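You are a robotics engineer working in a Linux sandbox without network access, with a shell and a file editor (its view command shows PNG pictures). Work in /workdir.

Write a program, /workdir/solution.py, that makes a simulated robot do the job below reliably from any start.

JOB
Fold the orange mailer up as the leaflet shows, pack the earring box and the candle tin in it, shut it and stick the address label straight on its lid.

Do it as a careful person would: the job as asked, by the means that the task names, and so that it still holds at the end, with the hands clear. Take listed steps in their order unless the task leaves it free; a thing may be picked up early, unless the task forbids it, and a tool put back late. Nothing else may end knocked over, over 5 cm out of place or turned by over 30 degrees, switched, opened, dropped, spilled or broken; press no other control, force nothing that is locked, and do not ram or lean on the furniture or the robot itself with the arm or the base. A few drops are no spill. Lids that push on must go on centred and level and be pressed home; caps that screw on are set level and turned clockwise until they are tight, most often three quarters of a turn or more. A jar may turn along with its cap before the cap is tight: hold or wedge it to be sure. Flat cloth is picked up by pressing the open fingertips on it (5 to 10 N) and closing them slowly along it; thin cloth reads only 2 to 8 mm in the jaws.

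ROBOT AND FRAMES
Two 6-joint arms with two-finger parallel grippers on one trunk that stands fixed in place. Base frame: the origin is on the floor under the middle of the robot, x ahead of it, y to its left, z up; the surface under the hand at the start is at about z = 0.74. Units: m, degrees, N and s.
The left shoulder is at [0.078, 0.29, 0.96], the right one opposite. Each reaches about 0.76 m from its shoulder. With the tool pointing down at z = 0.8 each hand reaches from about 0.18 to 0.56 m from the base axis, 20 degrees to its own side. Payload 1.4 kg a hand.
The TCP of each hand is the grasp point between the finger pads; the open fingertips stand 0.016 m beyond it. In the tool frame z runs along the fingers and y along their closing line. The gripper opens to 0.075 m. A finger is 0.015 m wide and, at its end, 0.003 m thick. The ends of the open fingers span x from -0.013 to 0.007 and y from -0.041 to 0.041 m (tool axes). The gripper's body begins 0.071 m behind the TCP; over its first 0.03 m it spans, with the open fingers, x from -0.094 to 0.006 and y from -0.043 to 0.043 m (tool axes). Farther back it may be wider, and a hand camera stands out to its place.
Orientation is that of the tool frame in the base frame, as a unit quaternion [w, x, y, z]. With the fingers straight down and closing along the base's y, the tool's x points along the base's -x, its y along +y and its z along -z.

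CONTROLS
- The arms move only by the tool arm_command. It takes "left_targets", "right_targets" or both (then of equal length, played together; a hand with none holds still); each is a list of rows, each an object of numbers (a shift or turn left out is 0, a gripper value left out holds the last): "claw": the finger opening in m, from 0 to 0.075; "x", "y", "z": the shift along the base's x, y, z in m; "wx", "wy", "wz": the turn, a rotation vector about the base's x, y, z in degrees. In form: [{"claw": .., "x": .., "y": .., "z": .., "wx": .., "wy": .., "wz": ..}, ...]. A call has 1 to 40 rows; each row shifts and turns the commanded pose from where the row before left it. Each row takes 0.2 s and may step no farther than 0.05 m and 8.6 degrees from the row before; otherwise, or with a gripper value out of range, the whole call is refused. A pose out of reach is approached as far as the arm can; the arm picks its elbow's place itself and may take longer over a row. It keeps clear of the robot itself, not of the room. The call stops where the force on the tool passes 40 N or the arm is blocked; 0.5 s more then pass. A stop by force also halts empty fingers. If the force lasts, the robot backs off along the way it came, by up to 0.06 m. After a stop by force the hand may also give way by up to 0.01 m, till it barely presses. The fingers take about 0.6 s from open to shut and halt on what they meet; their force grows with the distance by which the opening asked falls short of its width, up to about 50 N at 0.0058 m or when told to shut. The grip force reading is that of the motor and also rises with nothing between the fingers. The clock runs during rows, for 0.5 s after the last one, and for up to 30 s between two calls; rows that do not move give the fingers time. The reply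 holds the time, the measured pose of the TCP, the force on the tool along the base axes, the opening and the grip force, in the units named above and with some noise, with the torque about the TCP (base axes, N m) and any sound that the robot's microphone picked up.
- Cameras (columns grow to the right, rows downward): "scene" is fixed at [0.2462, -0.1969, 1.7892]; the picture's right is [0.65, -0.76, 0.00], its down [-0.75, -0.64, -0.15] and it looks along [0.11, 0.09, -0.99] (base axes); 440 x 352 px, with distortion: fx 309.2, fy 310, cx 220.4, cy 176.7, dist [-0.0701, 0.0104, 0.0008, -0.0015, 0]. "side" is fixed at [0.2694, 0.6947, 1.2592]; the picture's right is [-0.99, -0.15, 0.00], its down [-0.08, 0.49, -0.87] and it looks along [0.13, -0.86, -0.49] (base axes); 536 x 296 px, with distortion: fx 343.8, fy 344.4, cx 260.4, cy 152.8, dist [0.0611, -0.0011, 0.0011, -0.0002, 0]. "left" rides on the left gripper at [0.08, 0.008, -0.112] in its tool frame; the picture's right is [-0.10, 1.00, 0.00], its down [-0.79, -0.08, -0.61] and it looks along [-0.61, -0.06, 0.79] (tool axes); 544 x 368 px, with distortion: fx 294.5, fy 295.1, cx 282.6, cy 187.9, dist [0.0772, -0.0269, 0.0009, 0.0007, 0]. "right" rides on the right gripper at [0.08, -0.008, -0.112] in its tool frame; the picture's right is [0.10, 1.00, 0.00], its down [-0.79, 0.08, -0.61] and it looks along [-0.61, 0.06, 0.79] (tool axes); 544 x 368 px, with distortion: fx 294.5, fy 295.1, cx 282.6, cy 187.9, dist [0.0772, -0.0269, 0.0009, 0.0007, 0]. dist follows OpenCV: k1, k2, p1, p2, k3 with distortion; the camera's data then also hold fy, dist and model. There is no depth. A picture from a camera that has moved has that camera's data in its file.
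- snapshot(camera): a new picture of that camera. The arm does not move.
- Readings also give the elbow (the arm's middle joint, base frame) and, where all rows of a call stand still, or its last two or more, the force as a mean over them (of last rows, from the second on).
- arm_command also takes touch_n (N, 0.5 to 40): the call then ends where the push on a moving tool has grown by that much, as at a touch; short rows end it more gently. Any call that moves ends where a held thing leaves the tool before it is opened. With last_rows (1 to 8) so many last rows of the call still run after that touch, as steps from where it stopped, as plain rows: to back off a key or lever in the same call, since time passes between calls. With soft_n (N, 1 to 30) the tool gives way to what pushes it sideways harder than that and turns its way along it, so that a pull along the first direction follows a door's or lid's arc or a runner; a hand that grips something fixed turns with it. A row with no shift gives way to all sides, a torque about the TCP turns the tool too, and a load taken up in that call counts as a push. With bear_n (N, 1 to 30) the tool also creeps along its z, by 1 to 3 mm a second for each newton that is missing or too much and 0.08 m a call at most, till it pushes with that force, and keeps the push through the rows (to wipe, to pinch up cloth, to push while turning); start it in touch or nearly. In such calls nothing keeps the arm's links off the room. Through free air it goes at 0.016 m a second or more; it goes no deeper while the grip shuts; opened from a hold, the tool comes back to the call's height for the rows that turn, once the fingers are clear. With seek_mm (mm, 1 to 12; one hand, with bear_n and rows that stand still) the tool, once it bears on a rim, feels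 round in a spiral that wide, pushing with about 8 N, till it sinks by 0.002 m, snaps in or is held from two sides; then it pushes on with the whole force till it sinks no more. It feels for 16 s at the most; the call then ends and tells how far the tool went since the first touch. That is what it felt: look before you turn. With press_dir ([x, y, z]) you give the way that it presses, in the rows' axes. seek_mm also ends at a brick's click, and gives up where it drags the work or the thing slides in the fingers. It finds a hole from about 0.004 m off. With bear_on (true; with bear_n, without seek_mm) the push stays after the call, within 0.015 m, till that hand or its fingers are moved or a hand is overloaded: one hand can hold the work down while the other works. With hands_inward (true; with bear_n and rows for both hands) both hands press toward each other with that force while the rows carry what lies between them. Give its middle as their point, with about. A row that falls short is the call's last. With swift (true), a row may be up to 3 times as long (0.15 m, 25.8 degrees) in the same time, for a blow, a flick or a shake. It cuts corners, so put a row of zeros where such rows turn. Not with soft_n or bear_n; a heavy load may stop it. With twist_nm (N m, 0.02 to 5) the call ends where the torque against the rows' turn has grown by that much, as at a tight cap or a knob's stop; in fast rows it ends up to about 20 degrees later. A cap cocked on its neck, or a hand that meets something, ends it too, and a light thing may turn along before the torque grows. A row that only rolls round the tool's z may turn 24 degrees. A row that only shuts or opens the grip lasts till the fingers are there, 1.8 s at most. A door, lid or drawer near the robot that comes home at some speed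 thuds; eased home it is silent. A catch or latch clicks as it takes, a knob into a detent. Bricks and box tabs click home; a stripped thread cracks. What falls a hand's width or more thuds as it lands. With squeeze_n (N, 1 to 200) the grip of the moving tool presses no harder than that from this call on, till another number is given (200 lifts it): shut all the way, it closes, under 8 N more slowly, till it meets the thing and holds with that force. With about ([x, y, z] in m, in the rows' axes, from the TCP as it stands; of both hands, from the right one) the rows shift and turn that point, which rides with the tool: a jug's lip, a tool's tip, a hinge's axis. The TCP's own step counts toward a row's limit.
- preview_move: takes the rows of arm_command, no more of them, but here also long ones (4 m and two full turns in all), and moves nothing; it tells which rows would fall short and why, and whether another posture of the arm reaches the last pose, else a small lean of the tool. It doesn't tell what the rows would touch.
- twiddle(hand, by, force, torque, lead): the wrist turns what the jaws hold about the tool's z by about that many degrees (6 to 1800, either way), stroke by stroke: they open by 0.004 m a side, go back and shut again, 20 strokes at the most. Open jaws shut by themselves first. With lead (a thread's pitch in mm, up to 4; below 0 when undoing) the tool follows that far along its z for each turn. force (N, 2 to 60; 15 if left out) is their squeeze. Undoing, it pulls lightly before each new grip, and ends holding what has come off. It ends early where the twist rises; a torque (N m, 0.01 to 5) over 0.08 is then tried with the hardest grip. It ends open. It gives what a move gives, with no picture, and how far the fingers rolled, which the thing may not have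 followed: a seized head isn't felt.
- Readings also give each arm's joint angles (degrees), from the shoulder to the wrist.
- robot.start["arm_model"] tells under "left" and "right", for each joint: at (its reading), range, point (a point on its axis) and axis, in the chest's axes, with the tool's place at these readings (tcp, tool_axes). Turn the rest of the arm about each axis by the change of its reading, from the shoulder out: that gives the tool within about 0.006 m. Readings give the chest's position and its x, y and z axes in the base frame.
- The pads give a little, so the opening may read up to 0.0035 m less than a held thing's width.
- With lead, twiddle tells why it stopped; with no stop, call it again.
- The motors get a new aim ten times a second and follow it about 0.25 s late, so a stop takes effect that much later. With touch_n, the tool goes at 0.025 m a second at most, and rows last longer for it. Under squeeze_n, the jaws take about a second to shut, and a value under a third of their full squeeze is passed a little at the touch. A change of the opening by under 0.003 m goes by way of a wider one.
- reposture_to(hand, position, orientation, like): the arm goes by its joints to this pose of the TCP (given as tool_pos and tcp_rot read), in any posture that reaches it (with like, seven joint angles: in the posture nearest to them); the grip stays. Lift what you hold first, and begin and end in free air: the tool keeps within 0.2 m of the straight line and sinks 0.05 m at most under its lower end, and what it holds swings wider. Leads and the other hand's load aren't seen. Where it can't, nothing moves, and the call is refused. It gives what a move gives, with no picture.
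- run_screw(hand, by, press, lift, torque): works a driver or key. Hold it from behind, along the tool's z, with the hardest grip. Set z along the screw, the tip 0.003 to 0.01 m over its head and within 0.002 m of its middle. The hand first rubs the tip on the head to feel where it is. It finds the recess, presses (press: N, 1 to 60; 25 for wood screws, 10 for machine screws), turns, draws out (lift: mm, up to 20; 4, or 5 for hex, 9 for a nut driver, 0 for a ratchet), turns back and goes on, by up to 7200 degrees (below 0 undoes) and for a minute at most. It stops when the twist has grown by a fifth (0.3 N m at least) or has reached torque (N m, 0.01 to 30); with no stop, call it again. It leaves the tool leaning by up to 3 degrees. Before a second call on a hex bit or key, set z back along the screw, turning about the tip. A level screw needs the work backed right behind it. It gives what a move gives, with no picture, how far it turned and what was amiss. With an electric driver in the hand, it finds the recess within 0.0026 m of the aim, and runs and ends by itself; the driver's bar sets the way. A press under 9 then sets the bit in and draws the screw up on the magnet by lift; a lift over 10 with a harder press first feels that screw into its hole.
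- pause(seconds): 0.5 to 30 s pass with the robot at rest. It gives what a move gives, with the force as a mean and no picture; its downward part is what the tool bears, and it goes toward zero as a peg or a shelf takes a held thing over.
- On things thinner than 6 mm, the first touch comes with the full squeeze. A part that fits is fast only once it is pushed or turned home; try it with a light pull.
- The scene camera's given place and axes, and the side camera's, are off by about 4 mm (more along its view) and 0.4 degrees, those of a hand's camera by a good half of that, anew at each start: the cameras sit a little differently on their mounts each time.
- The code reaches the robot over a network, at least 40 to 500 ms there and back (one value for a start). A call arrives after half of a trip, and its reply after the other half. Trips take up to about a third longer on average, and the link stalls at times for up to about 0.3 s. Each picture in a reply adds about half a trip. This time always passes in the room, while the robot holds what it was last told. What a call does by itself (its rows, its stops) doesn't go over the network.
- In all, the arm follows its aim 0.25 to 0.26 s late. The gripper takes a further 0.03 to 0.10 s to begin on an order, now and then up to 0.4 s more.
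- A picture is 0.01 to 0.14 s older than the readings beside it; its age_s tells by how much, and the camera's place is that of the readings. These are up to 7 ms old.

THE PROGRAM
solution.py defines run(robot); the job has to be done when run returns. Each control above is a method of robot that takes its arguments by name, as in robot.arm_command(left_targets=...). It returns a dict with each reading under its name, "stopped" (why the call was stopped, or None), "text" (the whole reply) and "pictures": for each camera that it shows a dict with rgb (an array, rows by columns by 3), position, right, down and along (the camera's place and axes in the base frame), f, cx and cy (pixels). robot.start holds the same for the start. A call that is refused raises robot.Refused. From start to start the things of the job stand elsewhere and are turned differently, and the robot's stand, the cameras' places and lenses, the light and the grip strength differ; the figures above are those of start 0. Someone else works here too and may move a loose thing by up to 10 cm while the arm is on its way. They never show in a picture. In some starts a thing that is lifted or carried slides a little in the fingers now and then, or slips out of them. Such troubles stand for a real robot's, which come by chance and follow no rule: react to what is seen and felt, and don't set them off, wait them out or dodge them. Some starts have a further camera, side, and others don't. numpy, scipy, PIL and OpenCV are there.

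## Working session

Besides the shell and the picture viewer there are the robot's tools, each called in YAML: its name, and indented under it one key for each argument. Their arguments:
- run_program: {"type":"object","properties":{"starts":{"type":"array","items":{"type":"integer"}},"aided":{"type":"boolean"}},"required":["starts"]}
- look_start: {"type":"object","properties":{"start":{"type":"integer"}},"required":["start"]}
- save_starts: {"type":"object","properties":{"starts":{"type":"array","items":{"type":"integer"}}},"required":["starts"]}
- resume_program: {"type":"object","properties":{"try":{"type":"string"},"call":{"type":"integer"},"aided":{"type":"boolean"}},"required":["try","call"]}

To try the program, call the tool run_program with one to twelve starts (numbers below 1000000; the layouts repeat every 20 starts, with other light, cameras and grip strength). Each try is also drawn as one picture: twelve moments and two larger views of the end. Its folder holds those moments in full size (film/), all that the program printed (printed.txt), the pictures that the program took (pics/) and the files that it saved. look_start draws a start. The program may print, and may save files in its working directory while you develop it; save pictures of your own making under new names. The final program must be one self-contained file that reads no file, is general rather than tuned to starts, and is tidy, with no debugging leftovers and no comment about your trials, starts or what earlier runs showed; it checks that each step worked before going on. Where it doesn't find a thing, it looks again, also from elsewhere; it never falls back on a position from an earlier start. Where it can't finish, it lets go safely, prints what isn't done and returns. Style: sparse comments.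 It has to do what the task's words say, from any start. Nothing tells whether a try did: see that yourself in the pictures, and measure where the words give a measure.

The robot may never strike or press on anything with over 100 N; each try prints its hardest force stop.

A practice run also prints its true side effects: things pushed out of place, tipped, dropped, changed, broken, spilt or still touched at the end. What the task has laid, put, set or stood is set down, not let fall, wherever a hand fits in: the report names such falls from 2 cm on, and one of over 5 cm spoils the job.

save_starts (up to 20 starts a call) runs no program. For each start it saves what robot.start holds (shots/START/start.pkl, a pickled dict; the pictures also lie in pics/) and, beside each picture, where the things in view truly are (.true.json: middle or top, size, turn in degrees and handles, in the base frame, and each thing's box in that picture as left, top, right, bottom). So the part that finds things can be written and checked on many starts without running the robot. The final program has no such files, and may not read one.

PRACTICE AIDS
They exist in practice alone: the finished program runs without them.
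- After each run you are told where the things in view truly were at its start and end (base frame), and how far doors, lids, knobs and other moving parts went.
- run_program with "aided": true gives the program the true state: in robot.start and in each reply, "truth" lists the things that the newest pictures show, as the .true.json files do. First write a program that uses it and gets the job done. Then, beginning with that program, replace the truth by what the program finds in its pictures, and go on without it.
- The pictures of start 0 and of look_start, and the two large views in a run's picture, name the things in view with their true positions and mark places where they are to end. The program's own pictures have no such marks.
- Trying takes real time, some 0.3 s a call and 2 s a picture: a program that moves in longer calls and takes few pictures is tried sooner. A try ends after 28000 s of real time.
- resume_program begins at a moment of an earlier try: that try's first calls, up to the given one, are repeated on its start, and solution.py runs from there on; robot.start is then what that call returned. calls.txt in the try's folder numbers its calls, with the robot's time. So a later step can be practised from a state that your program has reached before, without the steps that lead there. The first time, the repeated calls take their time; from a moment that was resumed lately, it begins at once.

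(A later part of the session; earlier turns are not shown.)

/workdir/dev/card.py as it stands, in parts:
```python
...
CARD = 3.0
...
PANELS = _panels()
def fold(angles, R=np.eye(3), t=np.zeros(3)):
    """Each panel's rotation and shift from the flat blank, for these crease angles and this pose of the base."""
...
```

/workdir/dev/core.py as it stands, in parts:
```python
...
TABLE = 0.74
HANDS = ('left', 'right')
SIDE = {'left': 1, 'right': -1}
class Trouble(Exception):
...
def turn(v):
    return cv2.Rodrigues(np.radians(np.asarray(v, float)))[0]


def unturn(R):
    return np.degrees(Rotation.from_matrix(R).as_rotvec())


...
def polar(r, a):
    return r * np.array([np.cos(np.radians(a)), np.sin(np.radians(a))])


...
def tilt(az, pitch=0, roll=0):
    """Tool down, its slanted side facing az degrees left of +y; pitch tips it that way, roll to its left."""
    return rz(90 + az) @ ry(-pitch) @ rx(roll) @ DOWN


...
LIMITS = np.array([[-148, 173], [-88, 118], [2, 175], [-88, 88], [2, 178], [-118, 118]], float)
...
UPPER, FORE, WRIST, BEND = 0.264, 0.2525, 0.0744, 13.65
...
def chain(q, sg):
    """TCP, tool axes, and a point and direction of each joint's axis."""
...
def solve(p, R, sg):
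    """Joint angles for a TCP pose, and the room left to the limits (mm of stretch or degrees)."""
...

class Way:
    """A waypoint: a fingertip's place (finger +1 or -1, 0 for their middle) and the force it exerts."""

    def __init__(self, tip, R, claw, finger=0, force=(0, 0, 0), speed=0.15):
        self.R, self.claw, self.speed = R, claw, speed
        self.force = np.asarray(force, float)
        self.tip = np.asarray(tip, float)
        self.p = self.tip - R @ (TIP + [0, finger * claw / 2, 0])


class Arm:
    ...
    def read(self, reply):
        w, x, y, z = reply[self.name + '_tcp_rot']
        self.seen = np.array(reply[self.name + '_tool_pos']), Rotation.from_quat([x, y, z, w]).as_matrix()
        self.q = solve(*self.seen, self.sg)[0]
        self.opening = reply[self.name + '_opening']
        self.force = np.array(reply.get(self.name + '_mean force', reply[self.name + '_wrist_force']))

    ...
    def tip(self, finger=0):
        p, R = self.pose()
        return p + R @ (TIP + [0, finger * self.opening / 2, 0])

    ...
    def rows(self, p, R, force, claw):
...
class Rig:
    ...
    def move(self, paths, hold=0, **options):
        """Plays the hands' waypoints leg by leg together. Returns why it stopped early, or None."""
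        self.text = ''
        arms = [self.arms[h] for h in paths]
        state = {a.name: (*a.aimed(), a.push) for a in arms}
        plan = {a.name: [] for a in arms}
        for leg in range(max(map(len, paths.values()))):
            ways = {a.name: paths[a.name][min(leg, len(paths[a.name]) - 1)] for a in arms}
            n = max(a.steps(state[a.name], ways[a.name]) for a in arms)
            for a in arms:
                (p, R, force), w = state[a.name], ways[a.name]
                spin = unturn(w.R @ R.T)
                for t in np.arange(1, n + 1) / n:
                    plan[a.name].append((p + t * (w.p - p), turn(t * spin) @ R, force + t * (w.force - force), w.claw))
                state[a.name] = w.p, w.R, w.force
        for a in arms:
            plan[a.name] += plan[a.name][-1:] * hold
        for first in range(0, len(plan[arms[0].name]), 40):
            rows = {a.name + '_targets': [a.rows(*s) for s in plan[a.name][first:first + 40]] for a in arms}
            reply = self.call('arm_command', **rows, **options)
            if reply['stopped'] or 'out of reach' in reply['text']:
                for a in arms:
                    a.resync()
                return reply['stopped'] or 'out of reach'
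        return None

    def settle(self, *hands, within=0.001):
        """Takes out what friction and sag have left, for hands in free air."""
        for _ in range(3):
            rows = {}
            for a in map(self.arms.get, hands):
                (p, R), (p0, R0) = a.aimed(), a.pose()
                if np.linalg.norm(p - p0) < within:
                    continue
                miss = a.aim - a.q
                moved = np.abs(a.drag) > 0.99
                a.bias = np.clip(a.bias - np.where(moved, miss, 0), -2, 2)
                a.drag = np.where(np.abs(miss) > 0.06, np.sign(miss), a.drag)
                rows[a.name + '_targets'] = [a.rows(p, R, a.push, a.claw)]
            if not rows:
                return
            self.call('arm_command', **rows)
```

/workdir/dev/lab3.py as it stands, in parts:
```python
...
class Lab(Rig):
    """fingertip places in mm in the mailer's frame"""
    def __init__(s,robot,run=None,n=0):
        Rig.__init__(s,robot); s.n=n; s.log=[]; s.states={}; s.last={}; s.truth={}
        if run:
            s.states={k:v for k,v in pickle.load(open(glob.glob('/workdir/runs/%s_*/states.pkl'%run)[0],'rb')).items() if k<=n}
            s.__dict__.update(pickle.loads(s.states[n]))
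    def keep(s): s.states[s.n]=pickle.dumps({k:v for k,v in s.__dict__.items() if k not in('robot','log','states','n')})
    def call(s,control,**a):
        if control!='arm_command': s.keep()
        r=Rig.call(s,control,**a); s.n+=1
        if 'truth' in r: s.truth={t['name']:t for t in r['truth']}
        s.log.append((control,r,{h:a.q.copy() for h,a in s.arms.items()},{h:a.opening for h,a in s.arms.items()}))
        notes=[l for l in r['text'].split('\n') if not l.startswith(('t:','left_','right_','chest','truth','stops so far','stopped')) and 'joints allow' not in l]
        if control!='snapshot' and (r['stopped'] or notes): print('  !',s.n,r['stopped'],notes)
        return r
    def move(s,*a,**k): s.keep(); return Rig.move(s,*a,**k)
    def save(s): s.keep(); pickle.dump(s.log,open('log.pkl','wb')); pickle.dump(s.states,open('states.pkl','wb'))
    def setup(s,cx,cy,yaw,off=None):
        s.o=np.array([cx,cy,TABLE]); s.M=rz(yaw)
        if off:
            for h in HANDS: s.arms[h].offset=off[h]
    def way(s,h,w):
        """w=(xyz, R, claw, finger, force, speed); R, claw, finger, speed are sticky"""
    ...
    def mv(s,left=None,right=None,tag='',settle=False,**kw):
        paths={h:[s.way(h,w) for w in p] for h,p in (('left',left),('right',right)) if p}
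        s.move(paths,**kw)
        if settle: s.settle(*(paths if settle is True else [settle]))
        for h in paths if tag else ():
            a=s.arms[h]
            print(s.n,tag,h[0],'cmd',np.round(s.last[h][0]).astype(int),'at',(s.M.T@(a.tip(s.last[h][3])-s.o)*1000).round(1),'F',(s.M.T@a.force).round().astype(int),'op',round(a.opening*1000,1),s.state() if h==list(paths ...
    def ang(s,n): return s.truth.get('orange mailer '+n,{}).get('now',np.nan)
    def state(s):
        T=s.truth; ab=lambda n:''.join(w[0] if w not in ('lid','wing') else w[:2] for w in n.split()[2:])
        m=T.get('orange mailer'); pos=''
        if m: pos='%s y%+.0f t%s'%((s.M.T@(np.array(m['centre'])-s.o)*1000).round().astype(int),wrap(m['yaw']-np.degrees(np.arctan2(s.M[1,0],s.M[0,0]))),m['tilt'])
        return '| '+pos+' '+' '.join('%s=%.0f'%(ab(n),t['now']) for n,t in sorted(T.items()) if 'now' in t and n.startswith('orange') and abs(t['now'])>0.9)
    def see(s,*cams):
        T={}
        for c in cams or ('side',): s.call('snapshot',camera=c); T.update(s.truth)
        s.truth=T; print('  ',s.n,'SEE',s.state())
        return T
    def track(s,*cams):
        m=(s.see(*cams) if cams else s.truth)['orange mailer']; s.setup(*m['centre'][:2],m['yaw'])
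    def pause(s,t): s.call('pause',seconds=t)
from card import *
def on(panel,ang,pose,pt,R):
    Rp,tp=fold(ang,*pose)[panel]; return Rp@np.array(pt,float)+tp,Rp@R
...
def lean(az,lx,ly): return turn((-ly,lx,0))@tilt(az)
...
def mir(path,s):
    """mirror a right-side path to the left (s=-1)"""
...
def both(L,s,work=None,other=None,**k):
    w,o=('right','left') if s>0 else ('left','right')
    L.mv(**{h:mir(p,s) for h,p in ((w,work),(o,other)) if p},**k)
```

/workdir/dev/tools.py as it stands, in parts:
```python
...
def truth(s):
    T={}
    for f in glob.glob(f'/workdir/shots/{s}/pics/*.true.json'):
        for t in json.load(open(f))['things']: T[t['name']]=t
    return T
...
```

```bash
cd /workdir/dev; python - <<'E'
s=open('core.py').read()
s=s.replace('''class Way:
''','''BLADE = np.array([(-1, 2, 13, 4), (-5, 3, 3, 7), (-3, 5, -12, 9), (-19, 5, -12, 9), (-5, 8, -33, 12), (-25, 8, -33, 12),
                  (-42, 8, -33, 12), (-6, 12, -55, 14), (-32, 12, -55, 14), (-58, 12, -55, 14), (-82, 12, -58, 13)]) / 1000
PALM = np.array([(x, y, -76, 17) for x in (-80, -56, -32, -8) for y in (-28, 0, 28)]
                + [(-44, 0, z, 33) for z in (-105, -130, -155, -180)]
                + [(x, 0, -122, 10) for x in (0, 20, 40, 60)] + [(90, 0, -123, 25)]) / 1000
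TRUNK = [(np.eye(3), np.array([0, 0, 0.87]), np.array([0.145, 0.45, 0.025])),
         (np.eye(3), np.array([0, 0, 1.2]), np.array([0.07, 0.07, 0.35]))]


def spheres(q, sg, claw):
    """Centres and radii of spheres that cover an arm from its elbow on."""
    p, R, J, axes = chain(q, sg)
    blade = BLADE + [0, claw / 2, 0, 0]
    hand = np.vstack([blade, blade * [1, -1, 1, 1], PALM])
    links = np.vstack([J[4] + np.outer([-0.015, 0.03, 0.07], sg * axes[4]), J[3] + np.outer([-0.015, 0.015], axes[3]),
                       np.linspace(J[2], J[3], 7)[:-1]])
    return np.vstack([p + hand[:, :3] @ R.T, links]), np.r_[hand[:, 3], np.full(len(links), 0.038)]


def gap(body, boxes):
    """The least distance of the spheres from the table and the boxes (stacked axes, centres, half sizes)."""
    centres, radii = body
    R, c, half = boxes
    out = np.maximum(np.abs((centres - c[:, None]) @ R) - half[:, None], 0)
    return min((np.sqrt((out * out).sum(2)) - radii).min(), (centres[:, 2] - radii).min() - TABLE)


def apart(a, b):
    return (np.linalg.norm(a[0][:, None] - b[0], axis=2) - a[1][:, None] - b[1]).min()


def route(start, goal, room, margin):
    """Joint waypoints that keep room(q) over the margin, except close to the two ends."""
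    lever = np.resize([7, 7, 5, 4, 3, 2.0], len(start)) / 1000
    far = lambda a, b: np.linalg.norm((a - b) * lever)
    ends = [(q, room(q) - 0.003) for q in (start, goal)]

    def free(a, b):
        steps = np.linspace(a, b, int(far(a, b) / 0.012) + 2)[1:]
        return all(room(q) >= min([margin] + [r + 0.15 * far(q, e) for e, r in ends]) for q in steps)

    if free(start, goal):
        return [start, goal]
    if len(start) > 6:
        return None
    rng = np.random.default_rng(0)
    trees = [[[start]], [[goal]]]
    for k in range(1500):
        spread = 15 + k / 15
        aim = np.clip(start + rng.random() * (goal - start) + spread * rng.uniform(-1, 1, 6), *(LIMITS + [5, -5]).T)
        a = min(trees[k % 2], key=lambda path: far(path[-1], aim))
        q = a[-1] + (aim - a[-1]) * min(1, 0.08 / far(aim, a[-1]))
        if solve(*chain(q, 1)[:2], 1)[1] < 4 or q[2] < BEND + 10 or not free(a[-1], q):
            continue
        trees[k % 2].append(a + [q])
        b = min(trees[1 - k % 2], key=lambda path: far(path[-1], q))
        if free(q, b[-1]):
            path = (a + [q] + b[::-1])[::1 - 2 * (k % 2)]
            for _ in range(40):
                i, j = np.sort(rng.uniform(0, len(path) - 1, 2))
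                u, v = (path[int(t)] + t % 1 * (path[int(t) + 1] - path[int(t)]) for t in (i, j))
                if int(j) > int(i) and free(u, v):
                    path = path[:int(i) + 1] + [u, v] + path[int(j) + 1:]
            return path
    return None


class Way:
''')
s=s.replace('''        for a in arms:
            plan[a.name] += plan[a.name][-1:] * hold
        for first''','''        return self.play({h: rows + rows[-1:] * hold for h, rows in plan.items()}, **options)

    def play(self, plan, **options):
        arms = [self.arms[h] for h in plan]
        for first''')
s=s.replace('''    def settle(''','''    def obstacles(self):
        return TRUNK

    def travel(self, goals, margin=0.02):
        """Takes the hands through free air to these waypoints, together where they can, else in the given order."""
        arms = [self.arms[h] for h in goals]
        boxes = [np.array(v) for v in zip(*self.obstacles())]
        ends = []
        for a in arms:
            q, room = solve(goals[a.name].p, goals[a.name].R, a.sg)
            if room < 0:
                raise Trouble(f'the {a.name} hand cannot reach {goals[a.name].tip.round(3)}')
            ends.append(q)

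        def room(q):
            body = {a.name: spheres(a.q + a.offset, a.sg, a.claw) for a in self.arms.values() if a not in arms}
            for a, joints in zip(arms, q.reshape(-1, 6)):
                body[a.name] = spheres(joints, a.sg, max(a.claw, goals[a.name].claw))
            return min([gap(body[h], boxes) for h in goals] + [apart(*body.values()) - 0.012])

        path = route(np.concatenate([a.aim + a.offset for a in arms]), np.concatenate(ends), room, margin)
        if path is None and len(arms) > 1:
            for h in goals:
                self.travel({h: goals[h]}, margin)
            return
        if path is None:
            raise Trouble(f'no free way for the {arms[0].name} hand')
        fine = np.vstack([path[:1]] + [np.linspace(a, b, 12)[1:] for a, b in zip(path, path[1:])]).reshape(-1, len(arms), 6)
        cost = np.full(len(fine) - 1, 1e-6)
        for k, a in enumerate(arms):
            poses = [chain(q, a.sg)[:2] for q in fine[:, k]]
            cost = np.maximum(cost, [max(np.linalg.norm(p1 - p0) / 0.042, np.linalg.norm(unturn(R1 @ R0.T)) / 7.5)
                                     for (p0, R0), (p1, R1) in zip(poses, poses[1:])])
        clock = np.r_[0, np.cumsum(cost)]
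        ticks = np.linspace(0, clock[-1], int(clock[-1]) + 2)[1:]
        plan = {}
        for k, a in enumerate(arms):
            joints = np.array([np.interp(ticks, clock, column) for column in fine[:, k].T]).T
            plan[a.name] = [(*chain(q, a.sg)[:2], np.zeros(3), goals[a.name].claw) for q in joints]
        stop = self.play(plan)
        if stop:
            raise Trouble(f'a move through free air was stopped: {stop}')

    def settle(''')
open('core.py','w').write(s)
s=open('card.py').read()
s+='''

def panel_boxes(frames):
    """Bounding boxes (axes, centre, half size) of the panels, in metres."""
    boxes = []
    for name, (R, t) in frames.items():
        low, high = PANELS[name][3].min(0), PANELS[name][3].max(0)
        boxes.append((R, (R @ (low + high) / 2 + t) / 1000, (high - low + [0, 0, CARD]) / 2000))
    return boxes
'''
open('card.py','w').write(s)
s=open('lab3.py').read()
s=s.replace('''        if 'truth' in r: s.truth={t['name']:t for t in r['truth']}
''','''        if 'truth' in r: s.truth={t['name']:t for t in r['truth']}
        s.known={**getattr(s,'known',{}),**s.truth}
''')
s=s.replace('''        s.move(paths,**kw)
''','''        stop=s.move(paths,**kw)
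        if stop and 'touch_n' not in kw: raise Trouble('stopped at call %d: %s'%(s.n,stop))
''')
s=s.replace('''    def ang(s,n): return s.truth.get(''','''    def angles(s): return {v:s.known['orange mailer '+k]['now'] for k,v in TRUE.items() if 'orange mailer '+k in s.known}
    def obstacles(s):
        I=np.eye(3); B=TRUNK+[(I,np.array([0.433,-0.323,0.778]),np.array([0.075,0.06,0.04])),(I,np.array([0.8,0,0.9]),np.array([0.12,0.4,0.2]))]
        B+=[(I,np.array(s.known[n]['centre']),np.array([0.033,0.033,0.009])) for n in ('earring box','candle tin') if n in s.known]
        return B+panel_boxes(fold({**s.angles(),**getattr(s,'assume',{})},s.M,s.o*1000))
    def go(s,tag='',margin=0.02,**goals):
        s.keep(); s.travel({h:s.way(h,w) for h,w in goals.items()},margin)
    def ang(s,n): return s.known.get(''')
s=s.replace("N=None\n","""N=None
TRUE={'front wall':'front','back wall':'back','lid':'lid','tuck flap':'flap',**{a+' '+b:c+d for a,d in(('right','+'),('left','-')) for b,c in(('front ear','front ear'),('back ear','back ear'),('outer wall','outer'),('wall top','top'),('inner wall','inner'),('lid wing','wing'))}}
""")
s=s.replace('''    def track(s,*cams):
''','''    def track(s,*cams):
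        if getattr(s.robot,'dry',0) and getattr(s.robot,'tracked',0): return s.see(*cams)
        if getattr(s.robot,'dry',0): s.robot.tracked=1
''')
s+='''def goes(L,s,work=None,other=None,**k):
    w,o=('right','left') if s>0 else ('left','right')
    L.go(**{h:mir([p],s)[0] for h,p in ((o,other),(w,work)) if p},**k)
'''
s=s.replace("        for h in paths if tag else ():","        for h in paths if tag and not getattr(s.robot,'dry',0) else ():")
s=s.replace("s.truth=T; print('  ',s.n,'SEE',s.state())","s.truth=T\n        if not getattr(s.robot,'dry',0): print('  ',s.n,'SEE',s.state())")
open('lab3.py','w').write(s)
E
cat > dry.py <<'E'
"""dry.py: runs ../solution.py against an ideal mock, from the state that its Lab(robot,'RUN',N) names"""
import sys,re,os,time; from lab3 import *
src=open('/workdir/solution.py').read(); run,n=re.search(r"Lab\(robot,'(\d+)',(\d+)\)",src).groups(); n=int(n)
st=pickle.loads(pickle.load(open(glob.glob('/workdir/runs/%s_*/states.pkl'%run)[0],'rb'))[n])
class Mock:
    dry=1
    def __init__(s):
        s.a=st['arms']; s.P={h:[*a.sent,a.claw] for h,a in s.a.items()}; s.t=0; s.rows=0; s.start=s.reply(); s.worst=1
    def reply(s):
        r={'stopped':None,'text':'','truth':list({**st.get('known',{}),**st['truth']}.values())}
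        for h,(p,R,c) in s.P.items():
            x,y,z,w=Rotation.from_matrix(R).as_quat(); r.update({h+'_tool_pos':p,h+'_tcp_rot':[w,x,y,z],h+'_opening':c,h+'_wrist_force':[0,0,0]})
        return r
    def arm_command(s,**k):
        for i in range(len(k.get('left_targets') or k['right_targets'])):
            s.t+=0.2; B={}
            for h in HANDS:
                if h+'_targets' in k:
                    r=k[h+'_targets'][i]; p,R,c=s.P[h]; s.P[h]=[p+[r['x'],r['y'],r['z']],turn([r['wx'],r['wy'],r['wz']])@R,r['claw']]
                q,room=solve(*s.P[h][:2],SIDE[h]); B[h]=spheres(q+s.a[h].offset,SIDE[h],s.P[h][2])
                if room<1: s.note('LIMIT %s %s'%(h,q.round()))
                if gap(B[h],[np.array(v) for v in zip(*TRUNK)])<0 and (B[h][0][:,0]-B[h][1]).min()<0.145: s.note('TRUNK? %s'%h)
            if apart(*B.values())<0.01: s.note('ARMS %.0f'%(1000*apart(*B.values())))
        s.t+=0.7; return s.reply()
    def note(s,m):
        f=sys._getframe()
        while f.f_code.co_filename!='solution.py': f=f.f_back
        key=(f.f_lineno,m[:8])
        if key not in seen: seen.add(key); print('line',f.f_lineno,m)
    def snapshot(s,**k): return {'stopped':None,'text':'','truth':s.reply()['truth']}
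    def pause(s,seconds): s.t+=seconds; return s.reply()
seen=set(); os.chdir('/tmp'); g={}; exec(compile(src,'solution.py','exec'),g); m=Mock(); t0=time.time(); g['run'](m); print('dry ok: %.0f s robot, %.0f s cpu'%(m.t,time.time()-t0))
E
cd ..
cat > solution.py <<'E'
import sys; sys.path.insert(0,'/workdir/dev')
from lab3 import *
def run(robot):
    L=Lab(robot,'030',55)
    try:
        L.track('side','right'); T=lambda r: tilt(-90,0,r)
        L.go(right=((90,-300,150),tilt(-20,15),2,0),left=((-36,-70,85),tilt(-90,10,0),50,0))
        L.mv(left=[((-36,-60,16),N,N,N,N,80)])
        L.mv(left=[((-36,-54,16),N,2)],hold=3,tag='pinch')
        c0=L.o[:2].copy(); y0=np.degrees(np.arctan2(L.M[1,0],L.M[0,0])); P=[]
        for t in (0.25,0.5,0.75,1):
            L.setup(*(c0+t*(np.array([0.37,0])-c0)),y0+t*(-90-y0)); P.append(L.way('left',((-36,-54,17),N,2,0,N,100)))
        L.move({'left':P}); L.mv(left=[((-36,-58,16),N,40)],hold=2); L.mv(left=[((-36,-70,85),N,N,N,N,150)],tag='placed')
        L.track('side','left','right')
        for s in (1,-1):
            H=tilt(0,35,-22)
            goes(L,s,other=((-28,0,25),H,2,0),work=((150,90,25),lean(0,42,0),2,0))
            both(L,s,other=[((-28,0,12),N,N,N,N,100),((-28,0,3),N,N,N,N,30),(N,N,N,N,(0,0,-22),60)],work=[((112,85,12),N,N,N,N,100)])
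            def back(e,F):
                x,y=polar(33,-e)+polar(7,90-e); z=12+18*np.sin(np.radians(max(e,0)))
                R=lean(np.interp(e,(0,80),(0,-65)),np.interp(e,(0,45,90),(42,32,18)),np.interp(e,(0,45,90,135),(0,-15,-22,-25)))
                return ((80+x,51.5+y+z*0.2,z),R,2,0,(*polar(F,-90-e),0),80)
            def front(e,F):
                x,y=polar(33,e)+polar(6,e-90); z=12+18*np.sin(np.radians(max(e,0)))
                return ((80+x,-51.5+y-z*0.2,z),lean(-62,20,np.interp(e,(0,90,135),(-22,-10,0))),2,0,(*polar(F,90+e),0),80)
            for es in ((0,20),(45,),(70,90),(115,138)):
                both(L,s,work=[back(e,3) for e in es],tag=es[-1])
            L.pause(2)
            both(L,s,work=[back(100,0),back(50,0),((150,-10,50),N,N,N,N,150),((160,-90,40),lean(-62,20,-22)),((115,-88,14),)],tag='rest')
            for es in ((0,20),(45,),(70,90),(115,138)):
                both(L,s,work=[front(e,3) for e in es],tag=es[-1])
            L.pause(2)
            both(L,s,work=[front(100,0),((112,0,40),N,N,N,N,150),((150,-10,70),)],tag='rest')
            both(L,s,other=[((-28,0,3),N,N,N,N,100),((-28,0,25),)])
            goes(L,s,other=((-170,-40,100),tilt(0,20,-10))); L.track('side','left','right')
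    finally: L.save()
E
python dev/dry.py
```

```text
  ! 58 None ['']
  ! 59 None ['']
  ! 60 None ['']
  ! 61 None ['']
  ! 62 None ['']
  ! 63 None ['']
  ! 64 None ['']
  ! 68 None ['']
  ! 69 None ['']
line 18 TRUNK? left
  ! 70 None ['']
line 27 TRUNK? left
  ! 71 None ['']
  ! 72 None ['']
  ! 73 None ['']
  ! 74 None ['']
  ! 75 None ['']
line 29 TRUNK? left
  ! 76 None ['']
line 31 TRUNK? left
  ! 77 None ['']
  ! 78 None ['']
  ! 79 None ['']
  ! 80 None ['']
  ! 81 None ['']
line 33 TRUNK? left
  ! 82 None ['']
  ! 83 None ['']
  ! 84 None ['']
  ! 88 None ['']
  ! 89 None ['']
line 18 TRUNK? right
  ! 90 None ['']
line 27 TRUNK? right
  ! 91 None ['']
  ! 92 None ['']
  ! 93 None ['']
  ! 94 None ['']
  ! 95 None ['']
line 29 TRUNK? right
  ! 96 None ['']
line 31 TRUNK? right
  ! 97 None ['']
  ! 98 None ['']
  ! 99 None ['']
  ! 100 None ['']
  ! 101 None ['']
line 33 TRUNK? right
  ! 102 None ['']
line 34 TRUNK? right
  ! 103 None ['']
  ! 104 None ['']
dry ok: 89 s robot, 1 s cpu
```

```bash
cd /workdir; ls dev runs; cat solution.py
```

```text
dev:
__pycache__
card.py
coll.py
core.py
d1.py
d17.pkl
d2.py
d3.py
dry.py
kin.py
lab.py
lab2.py
lab3.py
m.py
t1.py
t2.py
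t3.py
t4.py
t5.py
t6.py
t7.py
t8.py
t9.py
tools.py

runs:
002_start2
003_start17
004_start17
005_start17
006_start17
007_start17
008_start17
009_start17
010_start17
011_start17
012_start17
012_start3
013_start17
014_start17
015_start17
016_start17
017_start17
018_start17
019_start17
020_start17
021_start17
022_start17
023_start17
024_start17
025_start17
026_start17
027_start17
028_start17
029_start17
030_start17
031_start17
import sys; sys.path.insert(0,'/workdir/dev')
from lab3 import *
def run(robot):
    L=Lab(robot,'030',55)
    try:
        L.track('side','right'); T=lambda r: tilt(-90,0,r)
        L.go(right=((90,-300,150),tilt(-20,15),2,0),left=((-36,-70,85),tilt(-90,10,0),50,0))
        L.mv(left=[((-36,-60,16),N,N,N,N,80)])
        L.mv(left=[((-36,-54,16),N,2)],hold=3,tag='pinch')
        c0=L.o[:2].copy(); y0=np.degrees(np.arctan2(L.M[1,0],L.M[0,0])); P=[]
        for t in (0.25,0.5,0.75,1):
            L.setup(*(c0+t*(np.array([0.37,0])-c0)),y0+t*(-90-y0)); P.append(L.way('left',((-36,-54,17),N,2,0,N,100)))
        L.move({'left':P}); L.mv(left=[((-36,-58,16),N,40)],hold=2); L.mv(left=[((-36,-70,85),N,N,N,N,150)],tag='placed')
        L.track('side','left','right')
        for s in (1,-1):
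            H=tilt(0,35,-22)
            goes(L,s,other=((-28,0,25),H,2,0),work=((150,90,25),lean(0,42,0),2,0))
            both(L,s,other=[((-28,0,12),N,N,N,N,100),((-28,0,3),N,N,N,N,30),(N,N,N,N,(0,0,-22),60)],work=[((112,85,12),N,N,N,N,100)])
            def back(e,F):
                x,y=polar(33,-e)+polar(7,90-e); z=12+18*np.sin(np.radians(max(e,0)))
                R=lean(np.interp(e,(0,80),(0,-65)),np.interp(e,(0,45,90),(42,32,18)),np.interp(e,(0,45,90,135),(0,-15,-22,-25)))
                return ((80+x,51.5+y+z*0.2,z),R,2,0,(*polar(F,-90-e),0),80)
            def front(e,F):
                x,y=polar(33,e)+polar(6,e-90); z=12+18*np.sin(np.radians(max(e,0)))
                return ((80+x,-51.5+y-z*0.2,z),lean(-62,20,np.interp(e,(0,90,135),(-22,-10,0))),2,0,(*polar(F,90+e),0),80)
            for es in ((0,20),(45,),(70,90),(115,138)):
                both(L,s,work=[back(e,3) for e in es],tag=es[-1])
            L.pause(2)
            both(L,s,work=[back(100,0),back(50,0),((150,-10,50),N,N,N,N,150),((160,-90,40),lean(-62,20,-22)),((115,-88,14),)],tag='rest')
            for es in ((0,20),(45,),(70,90),(115,138)):
                both(L,s,work=[front(e,3) for e in es],tag=es[-1])
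            L.pause(2)
            both(L,s,work=[front(100,0),((112,0,40),N,N,N,N,150),((150,-10,70),)],tag='rest')
            both(L,s,other=[((-28,0,3),N,N,N,N,100),((-28,0,25),)])
            goes(L,s,other=((-170,-40,100),tilt(0,20,-10))); L.track('side','left','right')
    finally: L.save()
```

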